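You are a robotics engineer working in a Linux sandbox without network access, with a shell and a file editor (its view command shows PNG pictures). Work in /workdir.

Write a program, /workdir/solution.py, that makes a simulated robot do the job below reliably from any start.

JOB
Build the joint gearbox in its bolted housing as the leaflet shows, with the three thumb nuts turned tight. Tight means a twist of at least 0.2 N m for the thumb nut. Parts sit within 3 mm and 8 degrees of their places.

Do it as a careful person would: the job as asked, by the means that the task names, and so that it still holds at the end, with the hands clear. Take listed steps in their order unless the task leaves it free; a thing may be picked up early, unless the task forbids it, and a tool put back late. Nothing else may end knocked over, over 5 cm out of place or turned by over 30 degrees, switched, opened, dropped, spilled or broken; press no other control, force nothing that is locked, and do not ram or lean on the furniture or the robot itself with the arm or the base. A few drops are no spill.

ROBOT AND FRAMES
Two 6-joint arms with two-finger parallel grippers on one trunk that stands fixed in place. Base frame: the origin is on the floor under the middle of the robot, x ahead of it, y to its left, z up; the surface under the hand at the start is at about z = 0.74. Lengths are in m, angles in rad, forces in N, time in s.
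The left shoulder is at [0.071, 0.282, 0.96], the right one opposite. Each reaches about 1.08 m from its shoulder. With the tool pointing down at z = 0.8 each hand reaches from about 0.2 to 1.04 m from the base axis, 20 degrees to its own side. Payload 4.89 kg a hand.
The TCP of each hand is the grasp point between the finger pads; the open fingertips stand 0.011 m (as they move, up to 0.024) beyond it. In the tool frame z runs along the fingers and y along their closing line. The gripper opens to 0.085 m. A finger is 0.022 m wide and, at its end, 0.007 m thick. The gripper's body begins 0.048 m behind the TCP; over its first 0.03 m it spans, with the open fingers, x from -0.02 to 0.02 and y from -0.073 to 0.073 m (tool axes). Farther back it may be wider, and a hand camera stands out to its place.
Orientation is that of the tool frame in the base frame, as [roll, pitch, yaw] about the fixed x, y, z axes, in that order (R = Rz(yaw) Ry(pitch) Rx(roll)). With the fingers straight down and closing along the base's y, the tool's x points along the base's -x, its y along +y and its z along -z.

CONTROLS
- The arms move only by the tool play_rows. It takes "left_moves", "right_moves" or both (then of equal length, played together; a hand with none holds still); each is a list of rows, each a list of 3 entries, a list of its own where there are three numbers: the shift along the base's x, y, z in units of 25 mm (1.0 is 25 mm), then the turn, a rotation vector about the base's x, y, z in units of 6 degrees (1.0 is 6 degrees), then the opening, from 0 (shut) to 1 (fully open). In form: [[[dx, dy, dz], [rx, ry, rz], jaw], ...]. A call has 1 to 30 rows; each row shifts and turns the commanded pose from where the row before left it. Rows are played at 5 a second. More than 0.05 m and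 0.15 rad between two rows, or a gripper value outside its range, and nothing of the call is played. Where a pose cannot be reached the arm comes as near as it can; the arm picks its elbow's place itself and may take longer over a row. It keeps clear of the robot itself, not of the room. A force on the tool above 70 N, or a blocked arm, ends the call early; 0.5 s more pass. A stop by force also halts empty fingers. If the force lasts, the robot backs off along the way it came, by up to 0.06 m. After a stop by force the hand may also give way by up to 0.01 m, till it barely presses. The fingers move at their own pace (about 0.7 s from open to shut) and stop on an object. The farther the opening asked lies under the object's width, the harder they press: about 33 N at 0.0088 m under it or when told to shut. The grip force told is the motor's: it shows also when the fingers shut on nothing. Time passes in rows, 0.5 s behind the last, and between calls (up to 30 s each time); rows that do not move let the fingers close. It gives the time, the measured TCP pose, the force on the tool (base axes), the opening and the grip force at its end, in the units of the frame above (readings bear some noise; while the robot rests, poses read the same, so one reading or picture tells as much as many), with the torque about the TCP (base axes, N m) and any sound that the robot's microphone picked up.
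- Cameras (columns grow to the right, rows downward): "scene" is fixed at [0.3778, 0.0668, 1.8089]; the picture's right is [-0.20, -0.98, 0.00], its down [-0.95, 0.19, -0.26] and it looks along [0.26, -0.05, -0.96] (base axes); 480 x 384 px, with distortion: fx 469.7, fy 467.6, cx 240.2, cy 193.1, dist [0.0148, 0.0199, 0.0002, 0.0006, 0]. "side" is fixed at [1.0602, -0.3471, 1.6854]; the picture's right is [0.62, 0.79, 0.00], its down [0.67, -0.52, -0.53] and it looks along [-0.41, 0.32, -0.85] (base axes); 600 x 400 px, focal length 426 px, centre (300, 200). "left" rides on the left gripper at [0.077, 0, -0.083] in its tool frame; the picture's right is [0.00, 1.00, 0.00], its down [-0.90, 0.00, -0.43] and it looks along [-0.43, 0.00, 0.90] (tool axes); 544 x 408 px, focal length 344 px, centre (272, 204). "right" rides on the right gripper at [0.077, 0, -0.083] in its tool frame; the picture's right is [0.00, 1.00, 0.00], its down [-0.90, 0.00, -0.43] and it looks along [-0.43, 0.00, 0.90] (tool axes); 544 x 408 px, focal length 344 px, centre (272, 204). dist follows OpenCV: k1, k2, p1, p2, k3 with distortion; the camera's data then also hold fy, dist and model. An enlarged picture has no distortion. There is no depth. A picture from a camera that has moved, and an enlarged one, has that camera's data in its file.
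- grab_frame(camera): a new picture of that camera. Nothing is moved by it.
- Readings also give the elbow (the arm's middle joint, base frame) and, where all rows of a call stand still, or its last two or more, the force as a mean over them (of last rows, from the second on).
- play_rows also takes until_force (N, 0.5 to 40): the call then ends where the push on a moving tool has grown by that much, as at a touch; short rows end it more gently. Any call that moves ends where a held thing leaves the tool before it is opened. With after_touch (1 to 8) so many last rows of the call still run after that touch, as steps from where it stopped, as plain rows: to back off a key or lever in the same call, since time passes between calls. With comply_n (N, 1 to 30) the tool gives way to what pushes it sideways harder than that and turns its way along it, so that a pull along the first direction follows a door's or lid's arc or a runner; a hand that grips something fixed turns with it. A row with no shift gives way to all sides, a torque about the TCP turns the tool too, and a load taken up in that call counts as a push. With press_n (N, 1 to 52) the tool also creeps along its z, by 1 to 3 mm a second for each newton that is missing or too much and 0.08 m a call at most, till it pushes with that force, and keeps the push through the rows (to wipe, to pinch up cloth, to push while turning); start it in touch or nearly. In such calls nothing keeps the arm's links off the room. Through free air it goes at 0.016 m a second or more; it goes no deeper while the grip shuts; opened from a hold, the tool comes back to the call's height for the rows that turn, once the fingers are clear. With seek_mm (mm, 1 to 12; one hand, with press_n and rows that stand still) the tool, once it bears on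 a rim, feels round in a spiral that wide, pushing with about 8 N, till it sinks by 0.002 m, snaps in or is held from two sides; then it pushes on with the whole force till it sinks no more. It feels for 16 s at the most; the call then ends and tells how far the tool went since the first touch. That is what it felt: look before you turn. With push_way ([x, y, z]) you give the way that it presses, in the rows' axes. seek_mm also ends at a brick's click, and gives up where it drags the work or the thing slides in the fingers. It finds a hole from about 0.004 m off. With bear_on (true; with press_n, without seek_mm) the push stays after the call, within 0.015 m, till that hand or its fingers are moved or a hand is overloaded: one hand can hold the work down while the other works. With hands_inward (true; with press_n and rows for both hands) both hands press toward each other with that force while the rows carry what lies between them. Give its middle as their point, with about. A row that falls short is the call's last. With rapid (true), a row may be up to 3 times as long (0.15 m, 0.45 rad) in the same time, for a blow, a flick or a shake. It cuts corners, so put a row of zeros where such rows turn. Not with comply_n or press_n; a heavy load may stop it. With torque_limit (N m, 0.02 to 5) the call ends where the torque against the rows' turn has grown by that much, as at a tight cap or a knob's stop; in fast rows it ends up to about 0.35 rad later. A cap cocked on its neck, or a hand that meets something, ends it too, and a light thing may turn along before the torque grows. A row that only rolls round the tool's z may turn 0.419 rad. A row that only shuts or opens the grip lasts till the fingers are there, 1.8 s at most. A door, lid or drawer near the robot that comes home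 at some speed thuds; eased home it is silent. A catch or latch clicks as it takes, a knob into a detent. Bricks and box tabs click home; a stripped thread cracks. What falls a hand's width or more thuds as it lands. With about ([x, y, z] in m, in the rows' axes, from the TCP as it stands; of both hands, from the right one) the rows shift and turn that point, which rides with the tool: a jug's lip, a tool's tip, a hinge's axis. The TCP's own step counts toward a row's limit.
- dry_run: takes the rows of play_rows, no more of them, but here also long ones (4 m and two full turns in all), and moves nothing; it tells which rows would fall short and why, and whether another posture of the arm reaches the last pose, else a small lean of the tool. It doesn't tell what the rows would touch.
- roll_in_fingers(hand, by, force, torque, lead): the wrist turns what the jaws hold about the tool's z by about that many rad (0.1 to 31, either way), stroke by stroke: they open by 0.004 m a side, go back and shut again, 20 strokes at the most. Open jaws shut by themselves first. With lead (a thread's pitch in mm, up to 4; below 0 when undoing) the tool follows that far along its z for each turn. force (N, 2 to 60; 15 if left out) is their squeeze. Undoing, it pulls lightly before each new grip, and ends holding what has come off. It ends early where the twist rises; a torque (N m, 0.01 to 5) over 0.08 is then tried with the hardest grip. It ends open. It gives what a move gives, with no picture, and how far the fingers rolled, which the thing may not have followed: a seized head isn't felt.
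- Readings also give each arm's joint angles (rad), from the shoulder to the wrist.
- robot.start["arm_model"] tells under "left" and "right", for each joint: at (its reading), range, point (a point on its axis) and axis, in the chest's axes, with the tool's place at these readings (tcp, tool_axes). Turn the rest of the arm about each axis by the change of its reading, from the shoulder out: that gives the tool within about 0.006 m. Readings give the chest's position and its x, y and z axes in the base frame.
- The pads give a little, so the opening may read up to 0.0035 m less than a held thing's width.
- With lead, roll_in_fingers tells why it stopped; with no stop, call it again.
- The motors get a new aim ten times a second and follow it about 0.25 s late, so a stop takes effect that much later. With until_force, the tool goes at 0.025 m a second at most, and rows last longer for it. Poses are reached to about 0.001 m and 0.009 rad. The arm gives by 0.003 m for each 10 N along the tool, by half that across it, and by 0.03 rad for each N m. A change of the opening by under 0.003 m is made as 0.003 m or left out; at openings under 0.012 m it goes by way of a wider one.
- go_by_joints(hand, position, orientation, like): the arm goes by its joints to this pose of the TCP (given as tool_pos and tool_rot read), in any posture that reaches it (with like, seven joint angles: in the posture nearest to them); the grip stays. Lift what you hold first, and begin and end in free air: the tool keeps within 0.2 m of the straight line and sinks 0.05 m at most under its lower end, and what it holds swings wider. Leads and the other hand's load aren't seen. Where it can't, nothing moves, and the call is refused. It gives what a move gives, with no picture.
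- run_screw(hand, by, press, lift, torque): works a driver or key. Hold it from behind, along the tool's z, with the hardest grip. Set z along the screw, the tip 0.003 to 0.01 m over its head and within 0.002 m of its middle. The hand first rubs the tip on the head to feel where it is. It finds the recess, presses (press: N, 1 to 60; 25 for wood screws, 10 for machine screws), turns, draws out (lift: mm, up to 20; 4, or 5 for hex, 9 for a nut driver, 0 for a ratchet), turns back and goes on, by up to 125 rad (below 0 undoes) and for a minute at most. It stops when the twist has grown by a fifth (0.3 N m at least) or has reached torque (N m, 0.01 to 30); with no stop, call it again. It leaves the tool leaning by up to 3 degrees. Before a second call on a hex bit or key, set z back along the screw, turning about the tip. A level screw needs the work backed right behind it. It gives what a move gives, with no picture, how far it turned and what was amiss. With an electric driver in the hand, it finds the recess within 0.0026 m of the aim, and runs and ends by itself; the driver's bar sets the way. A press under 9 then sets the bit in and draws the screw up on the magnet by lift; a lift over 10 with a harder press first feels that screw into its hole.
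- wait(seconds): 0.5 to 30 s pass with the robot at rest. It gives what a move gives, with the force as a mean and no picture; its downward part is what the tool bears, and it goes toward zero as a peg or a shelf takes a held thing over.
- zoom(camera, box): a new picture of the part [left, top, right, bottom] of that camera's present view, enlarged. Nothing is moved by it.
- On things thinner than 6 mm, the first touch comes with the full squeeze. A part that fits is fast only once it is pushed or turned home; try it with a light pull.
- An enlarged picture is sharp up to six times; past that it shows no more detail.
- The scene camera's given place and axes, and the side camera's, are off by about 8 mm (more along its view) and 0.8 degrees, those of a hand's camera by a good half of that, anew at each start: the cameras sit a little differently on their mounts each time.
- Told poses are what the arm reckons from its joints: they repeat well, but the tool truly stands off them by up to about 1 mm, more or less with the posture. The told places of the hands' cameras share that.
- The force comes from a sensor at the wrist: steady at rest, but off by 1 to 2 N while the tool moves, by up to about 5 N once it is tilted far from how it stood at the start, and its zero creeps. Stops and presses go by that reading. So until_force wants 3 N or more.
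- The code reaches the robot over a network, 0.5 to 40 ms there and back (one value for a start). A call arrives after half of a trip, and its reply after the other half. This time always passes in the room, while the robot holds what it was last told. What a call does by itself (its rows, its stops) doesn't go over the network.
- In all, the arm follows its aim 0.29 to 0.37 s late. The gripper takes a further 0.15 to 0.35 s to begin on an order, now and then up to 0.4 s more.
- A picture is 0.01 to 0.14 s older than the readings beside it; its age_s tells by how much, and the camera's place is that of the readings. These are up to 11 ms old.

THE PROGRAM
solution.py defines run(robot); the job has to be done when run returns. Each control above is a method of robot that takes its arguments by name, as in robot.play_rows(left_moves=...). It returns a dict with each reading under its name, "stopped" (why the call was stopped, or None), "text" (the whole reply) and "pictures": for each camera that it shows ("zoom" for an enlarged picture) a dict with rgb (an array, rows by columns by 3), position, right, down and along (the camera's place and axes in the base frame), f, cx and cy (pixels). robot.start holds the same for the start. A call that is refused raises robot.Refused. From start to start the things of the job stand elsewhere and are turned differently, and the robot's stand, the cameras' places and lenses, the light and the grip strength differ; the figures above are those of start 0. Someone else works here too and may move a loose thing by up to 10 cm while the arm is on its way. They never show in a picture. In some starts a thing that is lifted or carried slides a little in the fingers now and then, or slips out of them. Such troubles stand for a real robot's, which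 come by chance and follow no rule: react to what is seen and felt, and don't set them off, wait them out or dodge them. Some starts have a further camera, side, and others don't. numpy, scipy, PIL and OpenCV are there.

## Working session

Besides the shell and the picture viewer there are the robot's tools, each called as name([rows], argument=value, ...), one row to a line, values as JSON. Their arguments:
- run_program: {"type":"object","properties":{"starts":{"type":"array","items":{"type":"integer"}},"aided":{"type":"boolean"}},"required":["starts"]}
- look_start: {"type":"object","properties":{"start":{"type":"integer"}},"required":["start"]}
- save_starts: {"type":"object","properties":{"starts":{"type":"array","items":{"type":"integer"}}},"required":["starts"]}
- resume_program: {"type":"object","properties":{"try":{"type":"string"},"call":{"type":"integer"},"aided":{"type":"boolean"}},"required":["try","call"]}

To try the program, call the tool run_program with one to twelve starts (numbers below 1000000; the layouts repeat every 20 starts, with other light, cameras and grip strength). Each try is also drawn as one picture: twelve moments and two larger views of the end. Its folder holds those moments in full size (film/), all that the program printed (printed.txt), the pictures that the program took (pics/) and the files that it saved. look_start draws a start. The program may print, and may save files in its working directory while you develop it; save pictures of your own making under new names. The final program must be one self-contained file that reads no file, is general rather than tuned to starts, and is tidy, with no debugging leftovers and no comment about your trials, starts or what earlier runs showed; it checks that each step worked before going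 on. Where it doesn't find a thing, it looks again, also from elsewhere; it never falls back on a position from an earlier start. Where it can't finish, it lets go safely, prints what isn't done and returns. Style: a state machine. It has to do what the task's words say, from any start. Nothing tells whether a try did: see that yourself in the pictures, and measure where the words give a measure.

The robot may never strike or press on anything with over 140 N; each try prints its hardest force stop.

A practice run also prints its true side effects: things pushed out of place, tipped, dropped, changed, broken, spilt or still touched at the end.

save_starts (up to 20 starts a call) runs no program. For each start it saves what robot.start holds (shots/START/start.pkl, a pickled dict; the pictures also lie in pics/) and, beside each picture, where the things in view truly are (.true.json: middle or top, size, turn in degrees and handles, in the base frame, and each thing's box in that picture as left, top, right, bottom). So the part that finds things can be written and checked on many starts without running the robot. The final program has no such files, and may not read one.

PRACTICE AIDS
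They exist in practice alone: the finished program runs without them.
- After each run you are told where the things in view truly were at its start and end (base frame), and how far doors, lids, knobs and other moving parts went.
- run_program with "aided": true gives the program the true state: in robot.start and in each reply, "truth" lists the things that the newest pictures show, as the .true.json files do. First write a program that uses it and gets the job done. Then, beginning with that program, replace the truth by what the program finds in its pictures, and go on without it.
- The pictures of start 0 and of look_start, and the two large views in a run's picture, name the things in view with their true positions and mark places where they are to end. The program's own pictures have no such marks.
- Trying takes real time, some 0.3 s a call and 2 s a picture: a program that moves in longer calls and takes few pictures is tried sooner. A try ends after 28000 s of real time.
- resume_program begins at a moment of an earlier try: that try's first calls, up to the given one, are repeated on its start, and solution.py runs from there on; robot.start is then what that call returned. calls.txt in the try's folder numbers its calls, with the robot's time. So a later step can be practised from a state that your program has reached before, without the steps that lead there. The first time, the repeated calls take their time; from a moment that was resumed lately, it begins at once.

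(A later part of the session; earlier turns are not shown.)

```bash
cd /workdir && cat src/10_geometry.py src/15_hand.py src/20_shapes.py src/30_vision.py
```

```text
"""Builds the joint gearbox: ring pins, cam, lobed disc, output flange, spacers, cover and thumb nuts.

Lengths are in m, angles in rad and poses are 4 x 4 matrices, unless a name or a comment says mm.
"""
import math
from functools import cached_property

import cv2
import numpy as np
from scipy import ndimage
from scipy.spatial.transform import Rotation

MM = 0.001
DEG = math.pi / 180
UP = np.array([0.0, 0.0, 1.0])


class Trouble(Exception):
    """A step cannot be finished."""


# ---------------------------------------------------------------- geometry

def rotation(vector):
    return Rotation.from_rotvec(np.array(vector, float)).as_matrix()


def frame(position=(0, 0, 0), axes=None):
    pose = np.eye(4)
    pose[:3, 3] = position
    if axes is not None:
        pose[:3, :3] = axes
    return pose


def upright(position, yaw=0.0):
    return frame(position, rotation(UP * yaw))


def apply(pose, points):
    return np.asarray(points) @ pose[:3, :3].T + pose[:3, 3]


def inverse(pose):
    return frame(-pose[:3, :3].T @ pose[:3, 3], pose[:3, :3].T)


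def shifted(pose, shift):
    return frame(pose[:3, 3] + shift, pose[:3, :3])


def nudged(pose, step):
    """The pose shifted by step[:3] and turned about its own origin by step[3:]."""
    return frame(pose[:3, 3] + step[:3], rotation(step[3:]) @ pose[:3, :3])


def difference(a, b):
    """The step that nudges b to a."""
    return np.r_[a[:3, 3] - b[:3, 3], Rotation.from_matrix(a[:3, :3] @ b[:3, :3].T).as_rotvec()]


def yaw_of(pose):
    return math.atan2(pose[1, 0] - pose[0, 1], pose[0, 0] + pose[1, 1])


def wrap(angle, period=2 * math.pi):
    return (angle + period / 2) % period - period / 2


def polar(radius, angle, z=0.0):
    return np.array([radius * math.cos(angle), radius * math.sin(angle), z])


def unit(vectors):
    return vectors / np.maximum(np.linalg.norm(vectors, axis=-1, keepdims=True), 1e-12)


def apart(a, b):
    """Distance seen from above."""
    return math.hypot(a[0] - b[0], a[1] - b[1])


def steps(reach, step):
    n = int(round(reach / step))
    return np.arange(-n, n + 1) * step


def grid(xs, ys=(0.0,), zs=(0.0,)):
    return np.stack(np.meshgrid(xs, ys, zs, indexing="ij"), -1).reshape(-1, 3)


# ---------------------------------------------------------------- the hand

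FULL_WIDTH = 0.085
CAMERA_LEAN = 25.52 * DEG
MOUNT = frame((0.07675, 0, -0.0831), rotation((0, -CAMERA_LEAN, 0)) @ rotation(UP * math.pi / 2))


def tool_axes(yaw, tilt=0.0):
    """Fingers down. At yaw 0 the camera is on the robot's side; a tilt swings the fingers toward the camera."""
    return rotation(UP * yaw) @ np.diag([-1.0, 1.0, -1.0]) @ rotation((0, tilt, 0))


def tip_reach(width):
    """How far the fingertips stand beyond the TCP."""
    return math.sqrt(0.0572 ** 2 - (width / 2 - 0.0052) ** 2) - 0.0328


def finger_boxes(width):
    """Pads, their backs and the links behind them, as low and high corners in the tool's frame."""
    tip, gap, boxes = tip_reach(width), width / 2, []
    for x, y0, y1, z0, z1 in ((11, 0, 7, 38, 0), (8, 7, 13.5, 42, 6), (15, 1, 29, 62, 41), (20, 3, 45, 85, 62)):
        low, high = np.array([-x * MM, gap + y0 * MM, tip - z0 * MM]), np.array([x * MM, gap + y1 * MM, tip - z1 * MM])
        boxes += [(low, high), (np.array([low[0], -high[1], low[2]]), np.array([high[0], -low[1], high[2]]))]
    return boxes


# ---------------------------------------------------------------- shapes of the things (mm)

def circle(radius, z, centre=(0, 0), span=(0, 360), count=None):
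    """An edge as rows of point and tangent."""
    count = count or int(np.clip(radius * (span[1] - span[0]) / 60, 16, 80))
    a = np.linspace(span[0], span[1], count, endpoint=False) * DEG
    c, s, zero = np.cos(a), np.sin(a), np.zeros(count)
    return np.c_[centre[0] + radius * c, centre[1] + radius * s, zero + z, -s, c, zero]


def circles(number, pitch, radius, z, first=0.0, count=None):
    return np.vstack([circle(radius, z, polar(pitch, (first + 360 * k / number) * DEG), count=count)
                      for k in range(number)])


def line(a, b, count):
    a, b = np.array(a, float), np.array(b, float)
    return np.c_[a + (np.arange(count)[:, None] + 0.5) / count * (b - a), np.tile(unit(b - a), (count, 1))]


def polygon(corners, z, count):
    return np.vstack([line((*a, z), (*b, z), count) for a, b in zip(corners, corners[1:] + corners[:1])])


def square(half, z, count):
    return polygon([(half, half), (-half, half), (-half, -half), (half, -half)], z, count)


def dee(radius, flat, z, x=0.0):
    """A circle with a flat on its -x side."""
    end, half = 180 - math.acos(flat / radius) / DEG, math.sqrt(radius ** 2 - flat ** 2)
    return np.vstack([circle(radius, z, (x, 0), (-end, end)), line((x - flat, half, z), (x - flat, -half, z), 20)])


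def cycloid(z):
    """The outline of the lobed disc: the path of the ring pins, less their radius."""
    t = np.linspace(0, 2 * math.pi, 128, endpoint=False)
    path = 48 * np.exp(1j * t) - 3 * np.exp(9j * t)
    tangent = 1j * (48 * np.exp(1j * t) - 27 * np.exp(9j * t))
    tangent /= np.abs(tangent)
    edge = path + 6.55j * tangent
    return np.c_[edge.real, edge.imag, 0 * t + z, tangent.real, tangent.imag, 0 * t]


class Shape:
    """The edges of a thing whose origin is the middle of its foot.

    profile: (radius, height) corners of the turned body, which hides edges; rings: round edges about the axis;
    walls: (radius, from, to) of cylinders; marks: the edges that tell how the thing is turned;
    folds: how often they repeat in a turn.
    """
    CELL = 0.2 * MM

    def __init__(self, profile=None, rings=(), walls=(), marks=(), folds=0):
        scale = np.array([MM, MM, MM, 1, 1, 1])
        self.rings = np.vstack([np.zeros((0, 6))] + [circle(r, z) for r, z in rings]) * scale
        self.marks = np.vstack([np.zeros((0, 6))] + list(marks)) * scale
        self.walls = np.array(walls, float).reshape(-1, 3) * MM
        self.folds = folds
        self.span = np.linalg.norm(np.r_[self.rings, self.marks][:, :2], axis=1).max()
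        self.solid = None
        if profile:
            cells = np.round(np.array(profile) * MM / self.CELL).astype(np.int32) + 1
            solid = cv2.fillPoly(np.zeros(cells.max(0)[::-1] + 2, np.uint8), [cells], 1)
            solid[:, 0] = solid[:, 1]
            self.solid = cv2.erode(solid, np.ones((3, 3), np.uint8)) > 0
            self.radius, self.height = np.max(profile, 0) * MM

    def hides(self, points):
        rows = np.clip(np.round(points[..., 2] / self.CELL) + 1, 0, self.solid.shape[0] - 1)
        columns = np.clip(np.round(np.hypot(points[..., 0], points[..., 1]) / self.CELL) + 1,
                          0, self.solid.shape[1] - 1)
        return self.solid[rows.astype(int), columns.astype(int)]

    def edges(self, pose, view, marks=True):
        """Points and tangents of the edges that the view shows of the thing at this pose."""
        eye = apply(inverse(pose), view.eye)
        rows = [self.rings, self.marks] if marks else [self.rings]
        for radius, low, high in self.walls:
            if math.hypot(eye[0], eye[1]) > 1.5 * radius:
                for side in (-1, 1):
                    angle = math.atan2(eye[1], eye[0]) + side * math.acos(radius / math.hypot(eye[0], eye[1]))
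                    count = int(np.clip((high - low) / MM, 6, 24))
                    rows.append(line(polar(radius, angle, low), polar(radius, angle, high), count))
        rows = np.vstack(rows)
        rays = rows[:, None, :3] + unit(eye - rows[:, :3])[:, None] * np.geomspace(0.6 * MM, 0.07, 36)[:, None]
        if self.solid is not None:
            rows = rows[~self.hides(rays).any(1)]
        points, tangents = apply(pose, rows[:, :3]), rows[:, 3:] @ pose[:3, :3].T
        shown = view.shows(points)
        return points[shown], tangents[shown]


RING_RADIUS, STUD_RADIUS, DECK, STUD_TOP, PLATE_HALF, PLATE_TOP = 48 * MM, 69 * MM, 32 * MM, 75 * MM, 91 * MM, 12 * MM

HOUSING = Shape(
    profile=[(0, 0), (81, 0), (81, 30.5), (0, 30.5)], rings=[(81, 31.4)], folds=1,
    marks=[circles(9, 48, 6.15, 31, count=24), circles(9, 48, 7.1, 32, count=16),
           polygon([(59, 2), (68, 2), (68, 6), (77.5, 0), (68, -6), (68, -2), (59, -2)], 32, 6)])
RACK = Shape(folds=4, marks=[square(55, 16, 24)] + [circle(7, 16, (x, y), count=16)
                                                    for x in (-35, 0, 35) for y in (-35, 0, 35)])
PIN = Shape(
    profile=[(0, 0), (4.8, 0), (6, 1.2), (6, 38.6), (4.8, 39.8), (0, 39.8)],
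    rings=[(4.8, 39.8), (6, 38.6), (6, 1.2), (4.8, 0)], walls=[(6, 2, 38)])
CAM = Shape(
    profile=[(0, 0), (11.9, 0), (12.5, 0.6), (12.5, 19.4), (11.9, 20), (0, 20)], folds=1,
    rings=[(11.8, 20), (12.5, 19.4), (12.5, 0.6)], walls=[(12.5, 1, 19)],
    marks=[dee(7.1, 4.5, 20, -3), dee(6.15, 3.65, 20, -3)])
DISC = Shape(
    profile=[(12.8, 0), (38, 0), (38, 8), (17, 8), (17, 18.6), (13.8, 19), (12.8, 17.9)], folds=8,
    rings=[(17, 18.5), (13.8, 19), (12.8, 17.9)], marks=[cycloid(8.25), circles(8, 25.5, 7, 8.3, 22.5, 20)])
FLANGE = Shape(
    profile=[(0, 18), (33, 18), (33, 23.5), (16, 24), (16, 46.8), (14.8, 48), (0, 48)], folds=8,
    rings=[(14.8, 48), (16, 46.8), (32.8, 23.7), (33, 18)], walls=[(16, 25, 46)],
    marks=[circles(8, 11, 1.45, 48, count=12)])
SPACER = Shape(
    profile=[(4.2, 0), (8.5, 0), (9, 0.5), (9, 27.5), (8.5, 28), (4.2, 28), (3.3, 27.1), (3.3, 0.9)],
    rings=[(9, 27.6), (4.2, 28), (3.3, 27.1), (9, 0.4), (4.2, 0)], walls=[(9, 1, 27)])
COVER = Shape(
    profile=[(16.5, 0), (55.5, 0), (55.5, 5.7), (25, 6), (24.6, 16.8), (17.6, 17), (16.5, 15.8)], folds=3,
    rings=[(24.6, 16.7), (17.6, 17), (16.5, 15.8)],
    marks=[circles(3, 69, 3.45, 5.9, 60, 20)] + [circle(55.9, 5.6, span=(a - 42, a + 42)) for a in (0, 120, 240)]
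    + [circle(10.8, 5.7, polar(69, a * DEG), (a - 70, a + 70), 20) for a in (60, 180, 300)])
NUT = Shape(
    profile=[(3.3, 0), (7, 0), (7, 5), (13.2, 5), (13.2, 15), (4.15, 15), (3.3, 14)],
    rings=[(13.1, 14.8), (4.15, 15), (3.3, 14), (13.3, 5.3)], walls=[(13.3, 6, 14)])

LEAFLET_HALF, LEAFLET_LENGTH, LEAFLET_SLOPE = 210 * MM, 297 * MM, 60 * DEG


def leaflet_line(y0, up0, y1, up1, count):
    along = np.array([math.cos(LEAFLET_SLOPE), 0, math.sin(LEAFLET_SLOPE)])
    return line(along * up0 + (0, y0, 0), along * up1 + (0, y1, 0), count)


LEAFLET = Shape(folds=1, marks=[leaflet_line(-202, up, 202, up, 40) for up in (0, 8, 92, 176, 260)]
                + [leaflet_line(y, 8, y, 260, 30) for y in (-210, -202, 0, 202, 210)]
                + [leaflet_line(y, 92, y, 260, 20) for y in (-101, 101)])


# ---------------------------------------------------------------- seeing

def sample(image, pixels):
    shape = pixels.shape[:-1]
    flat = np.clip(pixels, -1e4, 1e4).astype(np.float32).reshape(-1, 2)
    size = len(flat)
    flat = np.resize(flat, (size // 1000 + 1, 1000, 2))
    values = cv2.remap(image, flat, None, cv2.INTER_LINEAR)
    return values.reshape(-1, *image.shape[2:])[:size].reshape(*shape, *image.shape[2:])


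def camera_pose(picture):
    axes = np.c_[picture["right"], picture["down"], picture["along"]]
    return frame(picture["position"], Rotation.from_matrix(axes).as_matrix())


class View:
    """A picture with the pose of its camera and, for a hand camera, of the fingers in front of it."""

    def __init__(self, picture, camera, tool=None, width=0.0):
        self.rgb = np.asarray(picture["rgb"], np.float32)
        self.camera, self.tool, self.width = camera, tool, width
        self.focal = np.array([picture["f"], picture.get("fy", picture["f"])])
        self.centre = np.array([picture["cx"], picture["cy"]]) - 0.5
        self.distortion = picture.get("dist")
        self.holding = False
        self.fields = {}

    @property
    def eye(self):
        return self.camera[:3, 3]

    def project(self, points):
        local = (points - self.eye) @ self.camera[:3, :3]
        flat = local[..., :2] / np.maximum(local[..., 2:], 1e-3)
        if self.distortion is not None:
            square_radius = np.minimum((flat ** 2).sum(-1, keepdims=True), 1.0)
            flat = flat * (1 + self.distortion[0] * square_radius + self.distortion[1] * square_radius ** 2)
        return flat * self.focal + self.centre

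    def on_plane(self, pixel, z):
        ray = self.camera[:3, :3] @ np.r_[(np.asarray(pixel) - self.centre) / self.focal, 1.0]
        return self.eye + ray * (z - self.eye[2]) / ray[2]

    def from_above(self, image, corner, step, size):
        """The image laid onto a level grid of cells, whose rows run along the base's x."""
        lens = np.array([[self.focal[0], 0, self.centre[0]], [0, self.focal[1], self.centre[1]], [0, 0, 1]])
        mapping = lens @ self.camera[:3, :3].T @ np.c_[(0, step, 0), (step, 0, 0), corner - self.eye]
        return cv2.warpPerspective(image, mapping, size[::-1], flags=cv2.INTER_LINEAR | cv2.WARP_INVERSE_MAP)

    def pixel_size(self, point):
        return float((point - self.eye) @ self.camera[:3, 2] / self.focal[0])

    def shows(self, points):
        pixels = self.project(points)
        shown = (pixels > 2).all(-1) & (pixels < np.array(self.rgb.shape[1::-1]) - 3).all(-1)
        if self.tool is not None:
            to_tool = inverse(self.tool)
            eye = apply(to_tool, self.eye)
            rays = apply(to_tool, points) - eye
            rays = np.where(np.abs(rays) < 1e-9, 1e-9, rays)
            for low, high in finger_boxes(self.width):
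                a, b = (low - eye) / rays, (high - eye) / rays
                enter, leave = np.minimum(a, b).max(-1), np.maximum(a, b).min(-1)
                shown &= ~((enter < leave) & (enter < 0.995) & (leave > 0))
        return shown

    def paint_out(self, mask, points):
        """Clears the mask where the picture shows the body that the points span."""
        outline = cv2.convexHull(np.clip(self.project(points), -5000, 5000).round().astype(np.int32))
        cv2.fillConvexPoly(mask, outline, 0)

    @cached_property
    def beside_fingers(self):
        mask = np.ones(self.rgb.shape[:2], np.float32)
        for low, high in finger_boxes(self.width) if self.tool is not None else ():
            self.paint_out(mask, apply(self.tool, grid(*zip(low - 2 * MM, high + 2 * MM))))
        return mask

    def colour(self, points):
        return sample(self.rgb, self.project(points))

    @cached_property
    def tone(self):
        return cv2.GaussianBlur(np.sqrt(self.rgb + 5), (0, 0), 1.0)

    @cached_property
    def gradient(self):
        """Each pixel's edge as a vector at twice its angle, so that either polarity counts alike; and the noise."""
        gx, gy = (cv2.Sobel(self.tone, cv2.CV_32F, dx, 1 - dx, scale=0.125) for dx in (1, 0))
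        doubled = np.dstack([(gx * gx - gy * gy).sum(2), (2 * gx * gy).sum(2)])
        strength = np.sqrt(np.linalg.norm(doubled, axis=2)) + 1e-6
        noise = float(np.median(strength)) + 0.01
        weight = strength ** 2 / (strength ** 2 + (5 * noise) ** 2)
        return doubled * (weight / strength ** 2)[..., None], noise

    def edge_field(self, blur):
        key = round(blur * 2) / 2
        if key not in self.fields:
            field = self.gradient[0] if self.holding else self.gradient[0] * self.beside_fingers[..., None]
            self.fields[key] = cv2.GaussianBlur(field, (0, 0), key) * math.hypot(1, key / 2) if key else field
        return self.fields[key]


def scores(view, shape, pose, shifts, blur, marks=True):
    """How well the picture's edges agree with the shape at each shift from the pose."""
    points, tangents = shape.edges(pose, view, marks)
    if len(points) < 12:
        return np.zeros(len(shifts))
    direction = unit(view.project(points + 1e-4 * tangents) - view.project(points))
    doubled = np.c_[direction[:, 1] ** 2 - direction[:, 0] ** 2, -2 * direction[:, 0] * direction[:, 1]]
    field = view.edge_field(blur / view.pixel_size(pose[:3, 3]))
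    found = sample(field, view.project(points + shifts[:, None]))
    return (found * doubled).sum((1, 2)) / max(len(points), 60)


def search(views, shape, poses, shifts, blur, marks=True):
    """The best of all the poses at all the shifts, and its score."""
    table = np.array([sum(scores(view, shape, pose, shifts, blur, marks) for view in views) for pose in poses])
    i, j = np.unravel_index(table.argmax(), table.shape)
    return shifted(poses[i], shifts[j]), float(table[i, j])


def spins(pose, angles):
    return [pose @ upright((0, 0, 0), angle) for angle in angles]


def find_edges(view, points, tangents, reach):
    """Looks for an edge across each point. Gives the direction across, where it lies and whether there is one."""
    across = unit(np.cross(tangents, points - view.eye))
    pixel = view.pixel_size(points.mean(0))
    offsets = steps(max(reach, 1.2 * pixel) + pixel, pixel / 2)
    profile = sample(view.tone, view.project(points[:, None] + offsets[:, None] * across[:, None]))
    slope, offsets = np.linalg.norm(profile[:, 2:] - profile[:, :-2], axis=2), offsets[2:-2]
    before, here, after = slope[:, :-2], slope[:, 1:-1], slope[:, 2:]
    merit = np.where((here >= after) & (here > before), here, 0) * np.exp(-(offsets / offsets[-1]) ** 2)
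    row, best = np.arange(len(points)), merit.argmax(1)
    a, b, c = before[row, best], here[row, best], after[row, best]
    offset = offsets[best] + np.clip(0.5 * (a - c) / np.minimum(a - 2 * b + c, -1e-6), -1, 1) * pixel / 2
    found = (merit[row, best] > 0) & (b > 3 * view.gradient[1])
    return across, points + offset[:, None] * across, found


def robust_weights(residuals, scale):
    return 1 / (1 + (residuals / scale) ** 2) / scale ** 2


def refine(view, shape, pose, slack, reaches=(0.5 * MM, 0.35 * MM, 0.25 * MM), prior=None):
    """Fits the pose to the picture's edges; slack is how far each of its six numbers may be from the prior.

    Gives the pose and the share of the shape's edges that the picture bears out.
    """
    prior = pose if prior is None else prior
    stiffness, support = np.diag(10 / np.square(slack)), 0.0
    for reach in reaches:
        points, tangents = shape.edges(pose, view)
        if len(points) < 12:
            return pose, 0.0
        across, seen, found = find_edges(view, points, tangents, reach)
        local, scale = apply(inverse(pose), points), max(reach / 3, view.pixel_size(pose[:3, 3]) / 2)
        for _ in range(4):
            points = apply(pose, local)
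            residuals = (across * (seen - points)).sum(1)
            jacobian = np.c_[across, np.cross(points - pose[:3, 3], across)]
            weighted = jacobian.T * (robust_weights(residuals, scale) * found)
            pull = weighted @ residuals + stiffness @ difference(prior, pose)
            pose = nudged(pose, np.linalg.solve(weighted @ jacobian + stiffness, pull))
        support = float(np.mean(found & (np.abs(residuals) < max(0.2 * MM, 1.6 * scale))))
    return pose, support


FIXED = 1e-6
ON_TABLE = np.array([0.01, 0.01, FIXED, FIXED, FIXED, 0.1])
FREE = np.array([0.01, 0.01, 0.01, 0.1, 0.1, 0.1])


def fit_upright(view, shape, guess, reach):
    """Finds a thing that stands within reach of the guess, however it is turned."""
    step = max(0.6 * MM, reach / 30)
    pose, _ = search([view], shape, [guess], grid(steps(reach, step), steps(reach, step)), 0.8 * step, False)
    near = grid(steps(1.2 * step, 0.3 * step), steps(1.2 * step, 0.3 * step))
    pose, _ = search([view], shape, [pose], near, 0.3 * step, False)
    if shape.folds:
        size = np.linalg.norm(shape.marks[:, :2], axis=1).mean()
        turn = min(4 * DEG, 0.6 * MM / size)
        pose, _ = search([view], shape, spins(pose, np.arange(0, 2 * math.pi / shape.folds, turn)),
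                         grid(steps(0.5 * MM, 0.5 * MM), steps(0.5 * MM, 0.5 * MM)), 0.4 * MM)
        pose, _ = search([view], shape, spins(pose, steps(turn, turn / 3)),
                         grid(steps(0.6 * MM, 0.2 * MM), steps(0.6 * MM, 0.2 * MM)), 0.15 * MM)
    return refine(view, shape, pose, ON_TABLE)
```

```bash
cd /workdir && cat src/40_arm.py src/50_housing.py src/60_parts.py
```

```text
# ---------------------------------------------------------------- moving

ROW_SHIFT, ROW_TURN = 0.025, 6 * DEG
WRIST_LIMIT = 2.8
STRETCH, SIDE_OFFSET, WRIST_LINK, HAND_LENGTH = 0.812, 0.1333, 0.1, 0.242


class Arm:
    """One arm with its gripper and hand camera. Its poses are in its own reckoning of the base frame."""

    def __init__(self, robot, name, readings):
        self.robot, self.name, self.readings = robot, name, readings
        self.side = 1 if name == "left" else -1
        self.base = np.add(robot.start["chest position"], robot.start["arm_model"][name]["point"][0])
        self.mount = MOUNT
        self.bias, self.pictures = np.zeros(3), 0
        self.housing = None
        self.aim = self.pose
        self.opening = min(self.width, FULL_WIDTH)

    @property
    def pose(self):
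        axes = Rotation.from_euler("xyz", self.readings[self.name + "_tool_rot"]).as_matrix()
        return frame(self.readings[self.name + "_tool_pos"] - self.bias, axes)

    @property
    def width(self):
        return self.readings[self.name + "_width"]

    @property
    def force(self):
        return np.array(self.readings.get(self.name + "_mean force", self.readings[self.name + "_force"]))

    def call(self, control, **arguments):
        reply = getattr(self.robot, control)(**arguments)
        self.readings.update(reply)
        return reply

    def bearing(self, point):
        """The tool's yaw at which the wrist is in the middle of its range."""
        offset = math.asin(min(1.0, SIDE_OFFSET / apart(point, self.base)))
        return math.atan2(point[1] - self.base[1], point[0] - self.base[0]) + self.side * offset

    def yaw(self, pose):
        middle = self.bearing(pose[:3, 3])
        return middle + wrap(yaw_of(pose[:3, :3] @ tool_axes(0)) - middle)

    def stretch(self, pose):
        """How far the upper arm and the forearm have to reach for the pose."""
        wrist = pose[:3, 3] - HAND_LENGTH * pose[:3, 2]
        across = polar(1, self.bearing(wrist) + math.pi / 2)
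        end = wrist - WRIST_LINK * unit(np.cross(pose[:3, 2], across)) + self.side * SIDE_OFFSET * across
        return float(np.linalg.norm(end - self.base))

    def reaches(self, pose):
        twist = self.yaw(pose) - self.bearing(pose[:3, 3])
        return apart(pose[:3, 3], self.base) > 0.24 and 0.15 < self.stretch(pose) < STRETCH and abs(twist) < WRIST_LIMIT

    def looking_at(self, point, distance, yaw=0.0, tilt=0.0):
        """The tool's pose that has the point in the middle of the picture, leaning outward where the reach asks it."""
        outward = polar(1, self.bearing(point) - math.pi / 2)
        for lean in np.arange(0, 1, 0.05):
            axes = rotation(outward * lean) @ tool_axes(yaw, tilt)
            pose = frame(point - axes @ (MOUNT[:3, 3] + distance * MOUNT[:3, 2]), axes)
            if self.stretch(pose) < STRETCH - 0.01:
                break
        return pose

    def between(self, start, end, stride):
        """Poses from start to end, turning the way that keeps the wrist within its range."""
        yaws = self.yaw(start), self.yaw(end)
        leans = [rotation(-UP * yaw) @ pose[:3, :3] for yaw, pose in zip(yaws, (start, end))]
        lean = Rotation.from_matrix(leans[1] @ leans[0].T).as_rotvec()
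        shift = end[:3, 3] - start[:3, 3]
        turn = math.hypot(abs(yaws[1] - yaws[0]) + abs(lean[2]), math.hypot(lean[0], lean[1]))
        count = max(1, math.ceil(max(np.linalg.norm(shift) / stride, turn / 0.14) - 1e-6))
        return [frame(start[:3, 3] + shift * t,
                      rotation(UP * (yaws[0] + (yaws[1] - yaws[0]) * t)) @ rotation(lean * t) @ leans[0])
                for t in np.arange(1, count + 1) / count]

    def play(self, poses, **options):
        """Plays one row for each pose. Gives why the arm was stopped, or None."""
        rows = []
        for pose in poses:
            step = difference(pose, self.aim)
            rows.append([(step[:3] / ROW_SHIFT).tolist(), (step[3:] / ROW_TURN).tolist(), self.opening / FULL_WIDTH])
            self.aim = pose
        for first in range(0, len(rows), 30):
            reply = self.call("play_rows", **{self.name + "_moves": rows[first:first + 30]}, **options)
            if reply["stopped"] or "out of reach" in reply["text"]:
                self.aim = self.pose
                return reply["stopped"] or "out of reach"
        return None

    def move(self, *goals, stride=0.045, rest=0, **options):
        poses, start = [], self.aim
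        for goal in goals:
            poses += self.between(start, goal, stride)
            start = goal
        return self.play(poses + [start] * rest, **options)

    def settle(self, goal, within=0.6 * MM):
        """Makes up for what the arm misses of the goal sideways."""
        for _ in range(3):
            error = difference(goal, self.pose)
            wrong = np.abs(error) > (within, within, 1.0 * MM, 0.0065, 0.0065, 0.0065)
            if not wrong.any():
                break
            self.aim = nudged(goal, -error * wrong)
            self.move(goal, rest=1)

    def set_jaws(self, opening):
        self.opening = float(np.clip(opening, 0, FULL_WIDTH))
        return self.play([self.aim])

    def view(self, picture):
        tool = camera_pose(picture) @ inverse(MOUNT)
        self.pictures += 1
        self.bias = self.bias + (self.pose[:3, 3] - tool[:3, 3]) / min(self.pictures, 6)
        return View(picture, tool @ self.mount, tool, self.width)

    def look(self):
        return self.view(self.robot.grab_frame(camera=self.name)["pictures"][self.name])

    def look_at(self, points):
        """An enlarged picture that just holds the points, as far as the camera sees them."""
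        whole = self.robot.start["pictures"][self.name]
        size = np.array(whole["rgb"].shape[1::-1])
        local = apply(inverse(self.pose @ self.mount), points)
        pixels = np.clip(local[:, :2] / local[:, 2:] * whole["f"] + (whole["cx"], whole["cy"]), 0, size)
        low, high = pixels.min(0), pixels.max(0)
        extent = size * max(1 / 6, ((high - low) / size).max())
        corner = np.clip((low + high - extent) / 2, 0, size - extent)
        box = [int(round(value)) for value in (*corner, *(corner + extent))]
        return self.view(self.robot.zoom(camera=self.name, box=box)["pictures"]["zoom"])


def hull(pose, radius, low, high):
    """Points on a cylinder about the pose's z."""
    return apply(pose, [polar(radius, a, z) for a in np.arange(12) * 30 * DEG for z in (low, high)])


# ---------------------------------------------------------------- the housing, and each hand camera's true mount

NOMINAL_TABLE = 0.74


def spot_housing(views):
    """Places where a dark disc of the housing's size lies on lighter ground, the likeliest first."""
    step = 5 * MM
    xs, ys = np.arange(0.2, 1.15, step), np.arange(-0.6, 0.6, step)
    cells = grid(xs, ys, [NOMINAL_TABLE + DECK]).reshape(len(xs), len(ys), 3)
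    total = np.zeros(cells.shape[:2])
    for view in views:
        light = cv2.GaussianBlur(np.log(view.colour(cells).mean(2) + 10), (0, 0), 0.7)
        light[~view.shows(cells)] = np.nan

        def around(radius):
            return np.array([ndimage.shift(light, np.round(polar(-radius / step, a)[:2]), order=0, cval=np.nan)
                             for a in np.arange(20) * 18 * DEG])

        inner, rim, outer = around(0.028), around(0.071), around(0.103)
        level = np.median(np.nan_to_num(np.r_[inner, rim]), axis=0)
        contrast = np.minimum(outer - level, 0.5) - np.minimum(np.abs(rim - level) + np.abs(inner - level), 0.5)
        total += np.maximum(np.nan_to_num(contrast).mean(0), 0) ** 2
    peaks = np.argwhere((total == ndimage.maximum_filter(total, 21)) & (total > 0.02))
    return [cells[i, j] - UP * DECK for i, j in sorted(peaks, key=lambda peak: -total[tuple(peak)])]


def arrow_spin(fits):
    """The turn by whole holes that brings the housing's x onto its white arrow, from views and the poses in them."""
    arrow = np.array([(x * MM, y * MM, DECK) for x in range(61, 73) for y in (-1, 1)])
    return max(spins(np.eye(4), np.arange(9) * 40 * DEG),
               key=lambda spin: sum(np.median(view.colour(apply(pose @ spin, arrow))) for view, pose in fits))


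def fit_housing(view, guess, reach, turned):
    """Fits the empty housing in one view, with no trust in the camera's pose. Gives the pose and its support."""
    shifts = grid(steps(reach, 2 * MM), steps(reach, 2 * MM), steps(16 * MM, 4 * MM))
    pose, _ = search([view], HOUSING, [guess], shifts, 2 * MM, not turned)
    if turned:
        near = grid(steps(3 * MM, 1.5 * MM), steps(3 * MM, 1.5 * MM), steps(6 * MM, 3 * MM))
        pose, _ = search([view], HOUSING, spins(pose, np.arange(0, 40, 2) * DEG), near, 1.2 * MM)
        pose = pose @ arrow_spin([(view, pose)])
    near = grid(steps(2.1 * MM, 0.7 * MM), steps(2.1 * MM, 0.7 * MM), steps(4 * MM, MM))
    pose, _ = search([view], HOUSING, spins(pose, steps(1.5 * DEG, 0.75 * DEG)), near, 0.6 * MM)
    return refine(view, HOUSING, pose, FREE, np.array([1.5, 1, 0.7, 0.5, 0.4, 0.3]) * MM)


def solve_mount(sightings, housing):
    """The camera's mount and the housing's pose that agree best with all sightings, and the misfit left."""
    def poses(x):
        return MOUNT @ frame(x[:3], rotation(x[3:6])), upright(x[6:9], x[9])

    def misfits(x):
        mount, pose = poses(x)
        return np.concatenate([(across * (seen - apply(inverse(tool @ mount) @ pose, points))).sum(1)
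                               for tool, points, across, seen in sightings])

    x = np.r_[np.zeros(6), housing[:3, 3], yaw_of(housing)]
    prior = np.r_[np.zeros(6), housing[:2, 3], NOMINAL_TABLE, x[9]]
    stiffness = np.diag(100 / np.square([0.005] * 3 + [0.008] * 3 + [1, 1, 0.001, 1]))
    for scale in np.array([3, 2, 1, 0.5, 0.3, 0.3, 0.3]) * MM:
        misfit = misfits(x)
        jacobian = np.array([(misfit - misfits(x + step)) / 1e-6 for step in np.eye(10) * 1e-6]).T
        weighted = jacobian.T * robust_weights(misfit, scale)
        x = x + np.linalg.solve(weighted @ jacobian + stiffness, weighted @ misfit + stiffness @ (prior - x))
    return *poses(x), float(np.median(np.abs(misfits(x))))


def sighting(view, pose):
    """The housing's edges as this view shows them, in the camera's own frame."""
    points, tangents = HOUSING.edges(pose, view)
    across, seen, found = find_edges(view, points, tangents, 0.3 * MM)
    return (view.tool, apply(inverse(pose), points[found]), across[found] @ view.camera[:3, :3],
            apply(inverse(view.camera), seen[found]))


# ---------------------------------------------------------------- the parts, in the leaflet's order

class Kind:
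    """A kind of part.

    seats: (radius, degrees from the arrow, height of the foot) in the housing; entry: how far above its seat it first
    meets anything; grip: (width, height of the fingertips); bulk: (radius, height) cylinders that hold it;
    face: (colour, height, inner radius, outer radius) of what shows from above. All in mm.
    """

    def __init__(self, name, shape, seats, entry, grip, bulk, face):
        self.name, self.shape = name, shape
        self.seats = [frame(polar(radius * MM, angle * DEG, z * MM)) for radius, angle, z in seats]
        self.entry = entry * MM
        self.width, self.tips = np.array(grip) * MM
        self.bulk = np.array(bulk) * MM
        self.radius, self.height = self.bulk.max(0)
        self.colour, self.face = face[0], np.array(face[1:]) * MM


STUDS = (60, 180, 300)
RING_PIN = Kind("ring pin", PIN, [(48, 40 * k, 20) for k in range(9)], 12, (12, 24), [(6, 40)], ("steel", 40, 0, 4))
THUMB_NUT = Kind("thumb nut", NUT, [(69, a, 66) for a in STUDS], 9, (26.4, 4), [(13.5, 15)], ("red", 13, 5, 12))
KINDS = [
    RING_PIN,
    Kind("cam", CAM, [(3, 0, 32)], 32, (25, 7), [(12.5, 20)], ("gold", 17, 7, 11)),
    Kind("lobed disc", DISC, [(3, 0, 32)], 32, (34, 10.5), [(45, 9), (17, 19)], ("orange", 8, 32, 39)),
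    Kind("output flange", FLANGE, [(0, 0, 34)], 24, (32, 32), [(33, 24), (16, 48)], ("steel", 24, 0, 30)),
    Kind("spacer", SPACER, [(69, a, 32) for a in STUDS], 43, (18, 14), [(9, 28)], ("black", 24, 0, 7.5)),
    Kind("gearbox cover", COVER, [(0, 0, 60)], 22, (50, 7.5), [(56, 6), (25, 17)], ("blue", 6, 26, 53)),
    THUMB_NUT,
]


class Thing:
    """One part and where it was last seen."""

    def __init__(self, kind, pose):
        self.kind, self.pose = kind, pose

    @property
    def place(self):
        return self.pose[:3, 3]

    def posts(self):
        """Upright cylinders that hold it, as rows of x, y, radius and the top's z."""
        posts = [(*self.place[:2], radius, self.place[2] + height) for radius, height in self.kind.bulk]
        if self.kind.shape is COVER:
            posts += [(*apply(self.pose, polar(radius * MM, a * DEG))[:2], 12 * MM, self.place[2] + 6 * MM)
                      for a in STUDS for radius in (58, 68)]
        return posts


# ---------------------------------------------------------------- keeping clear

def hand_balls(width):
    """Rows of place and radius that cover the hand, in the tool's frame."""
    balls = []
    for (low, high), step in zip(finger_boxes(width), np.repeat([4, 4, 8, 10], 2) * MM):
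        counts = np.ceil((high - low) / (step, step, 25 * MM)).astype(int) + 1
        balls += [(*point, 0) for point in grid(*map(np.linspace, low, high, counts))]
    body = [(0, y, z, 21) for y in (-50, -25, 0, 25, 50) for z in (-65, -85)]
    body += [(0, 0, z, 43) for z in range(-110, -241, -26)] + [(0, 0, -250, 62)]
    body += [(-38, y, z, 18) for y in (-8, 8) for z in (-98, -114)] + [(85, 0, -100, 24), (58, 0, -112, 14)]
    return np.vstack([balls, np.array(body) * MM])


def corner_gap(a, b):
    """The distance from a body's corner, given how far a point lies outside each of its two faces."""
    return np.hypot(np.maximum(a, 0), np.maximum(b, 0)) + np.minimum(np.maximum(a, b), 0)


class Room:
    """What stands on the table, as far as the hands must keep clear of it."""

    def __init__(self, housing):
        self.housing, self.rack, self.leaflet = housing, None, None
        self.table = housing[2, 3]
        self.loose, self.built = [], []

    def housing_posts(self):
        rows = [(0, 0, 81 * MM, DECK), (0, 0, 6 * MM, 64 * MM)]
        rows += [(STUD_RADIUS, a, 3 * MM, STUD_TOP) for a in STUDS]
        rows += [(109 * MM, a, 7 * MM, 19 * MM) for a in range(45, 360, 90)]
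        return [(*apply(self.housing, polar(pitch, a * DEG))[:2], radius, self.table + top)
                for pitch, a, radius, top in rows] + [post for thing in self.built for post in thing.posts()]

    def slabs(self):
        """The square things, as pose, half width and height."""
        slabs = (self.housing, PLATE_HALF, PLATE_TOP), (self.rack, 55 * MM, 16 * MM)
        return [slab for slab in slabs if slab[0] is not None]

    def leaflet_gap(self, tool, balls):
        if self.leaflet is None:
            return 1.0
        x, y, z = apply(inverse(self.leaflet) @ tool, balls[:, :3]).T
        sine, cosine = math.sin(LEAFLET_SLOPE), math.cos(LEAFLET_SLOPE)
        face = corner_gap(z * cosine - x * sine, z - LEAFLET_LENGTH * sine)
        return float((corner_gap(np.abs(y) - LEAFLET_HALF, face) - balls[:, 3]).min()) - 3 * MM

    def clearance(self, tool, balls, without=None):
        """The least gap between the balls and anything that stands on the table."""
        points = apply(tool, balls[:, :3])
        posts = np.array(self.housing_posts() + [post for thing in self.loose if thing is not without
                                                 for post in thing.posts()])
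        posts = posts[np.linalg.norm(posts[:, :2] - tool[:2, 3], axis=1) < 0.1 + posts[:, 2]]
        gaps = corner_gap(np.hypot(points[:, :1] - posts[:, 0], points[:, 1:2] - posts[:, 1]) - posts[:, 2],
                          points[:, 2:] - posts[:, 3]).min(1, initial=1.0)
        for pose, half, top in self.slabs():
            x, y, z = apply(inverse(pose), points).T
            gaps = np.minimum(gaps, corner_gap(corner_gap(np.abs(x) - half, np.abs(y) - half), z - top))
        return min(float((gaps - balls[:, 3]).min()), self.leaflet_gap(tool, balls))
```

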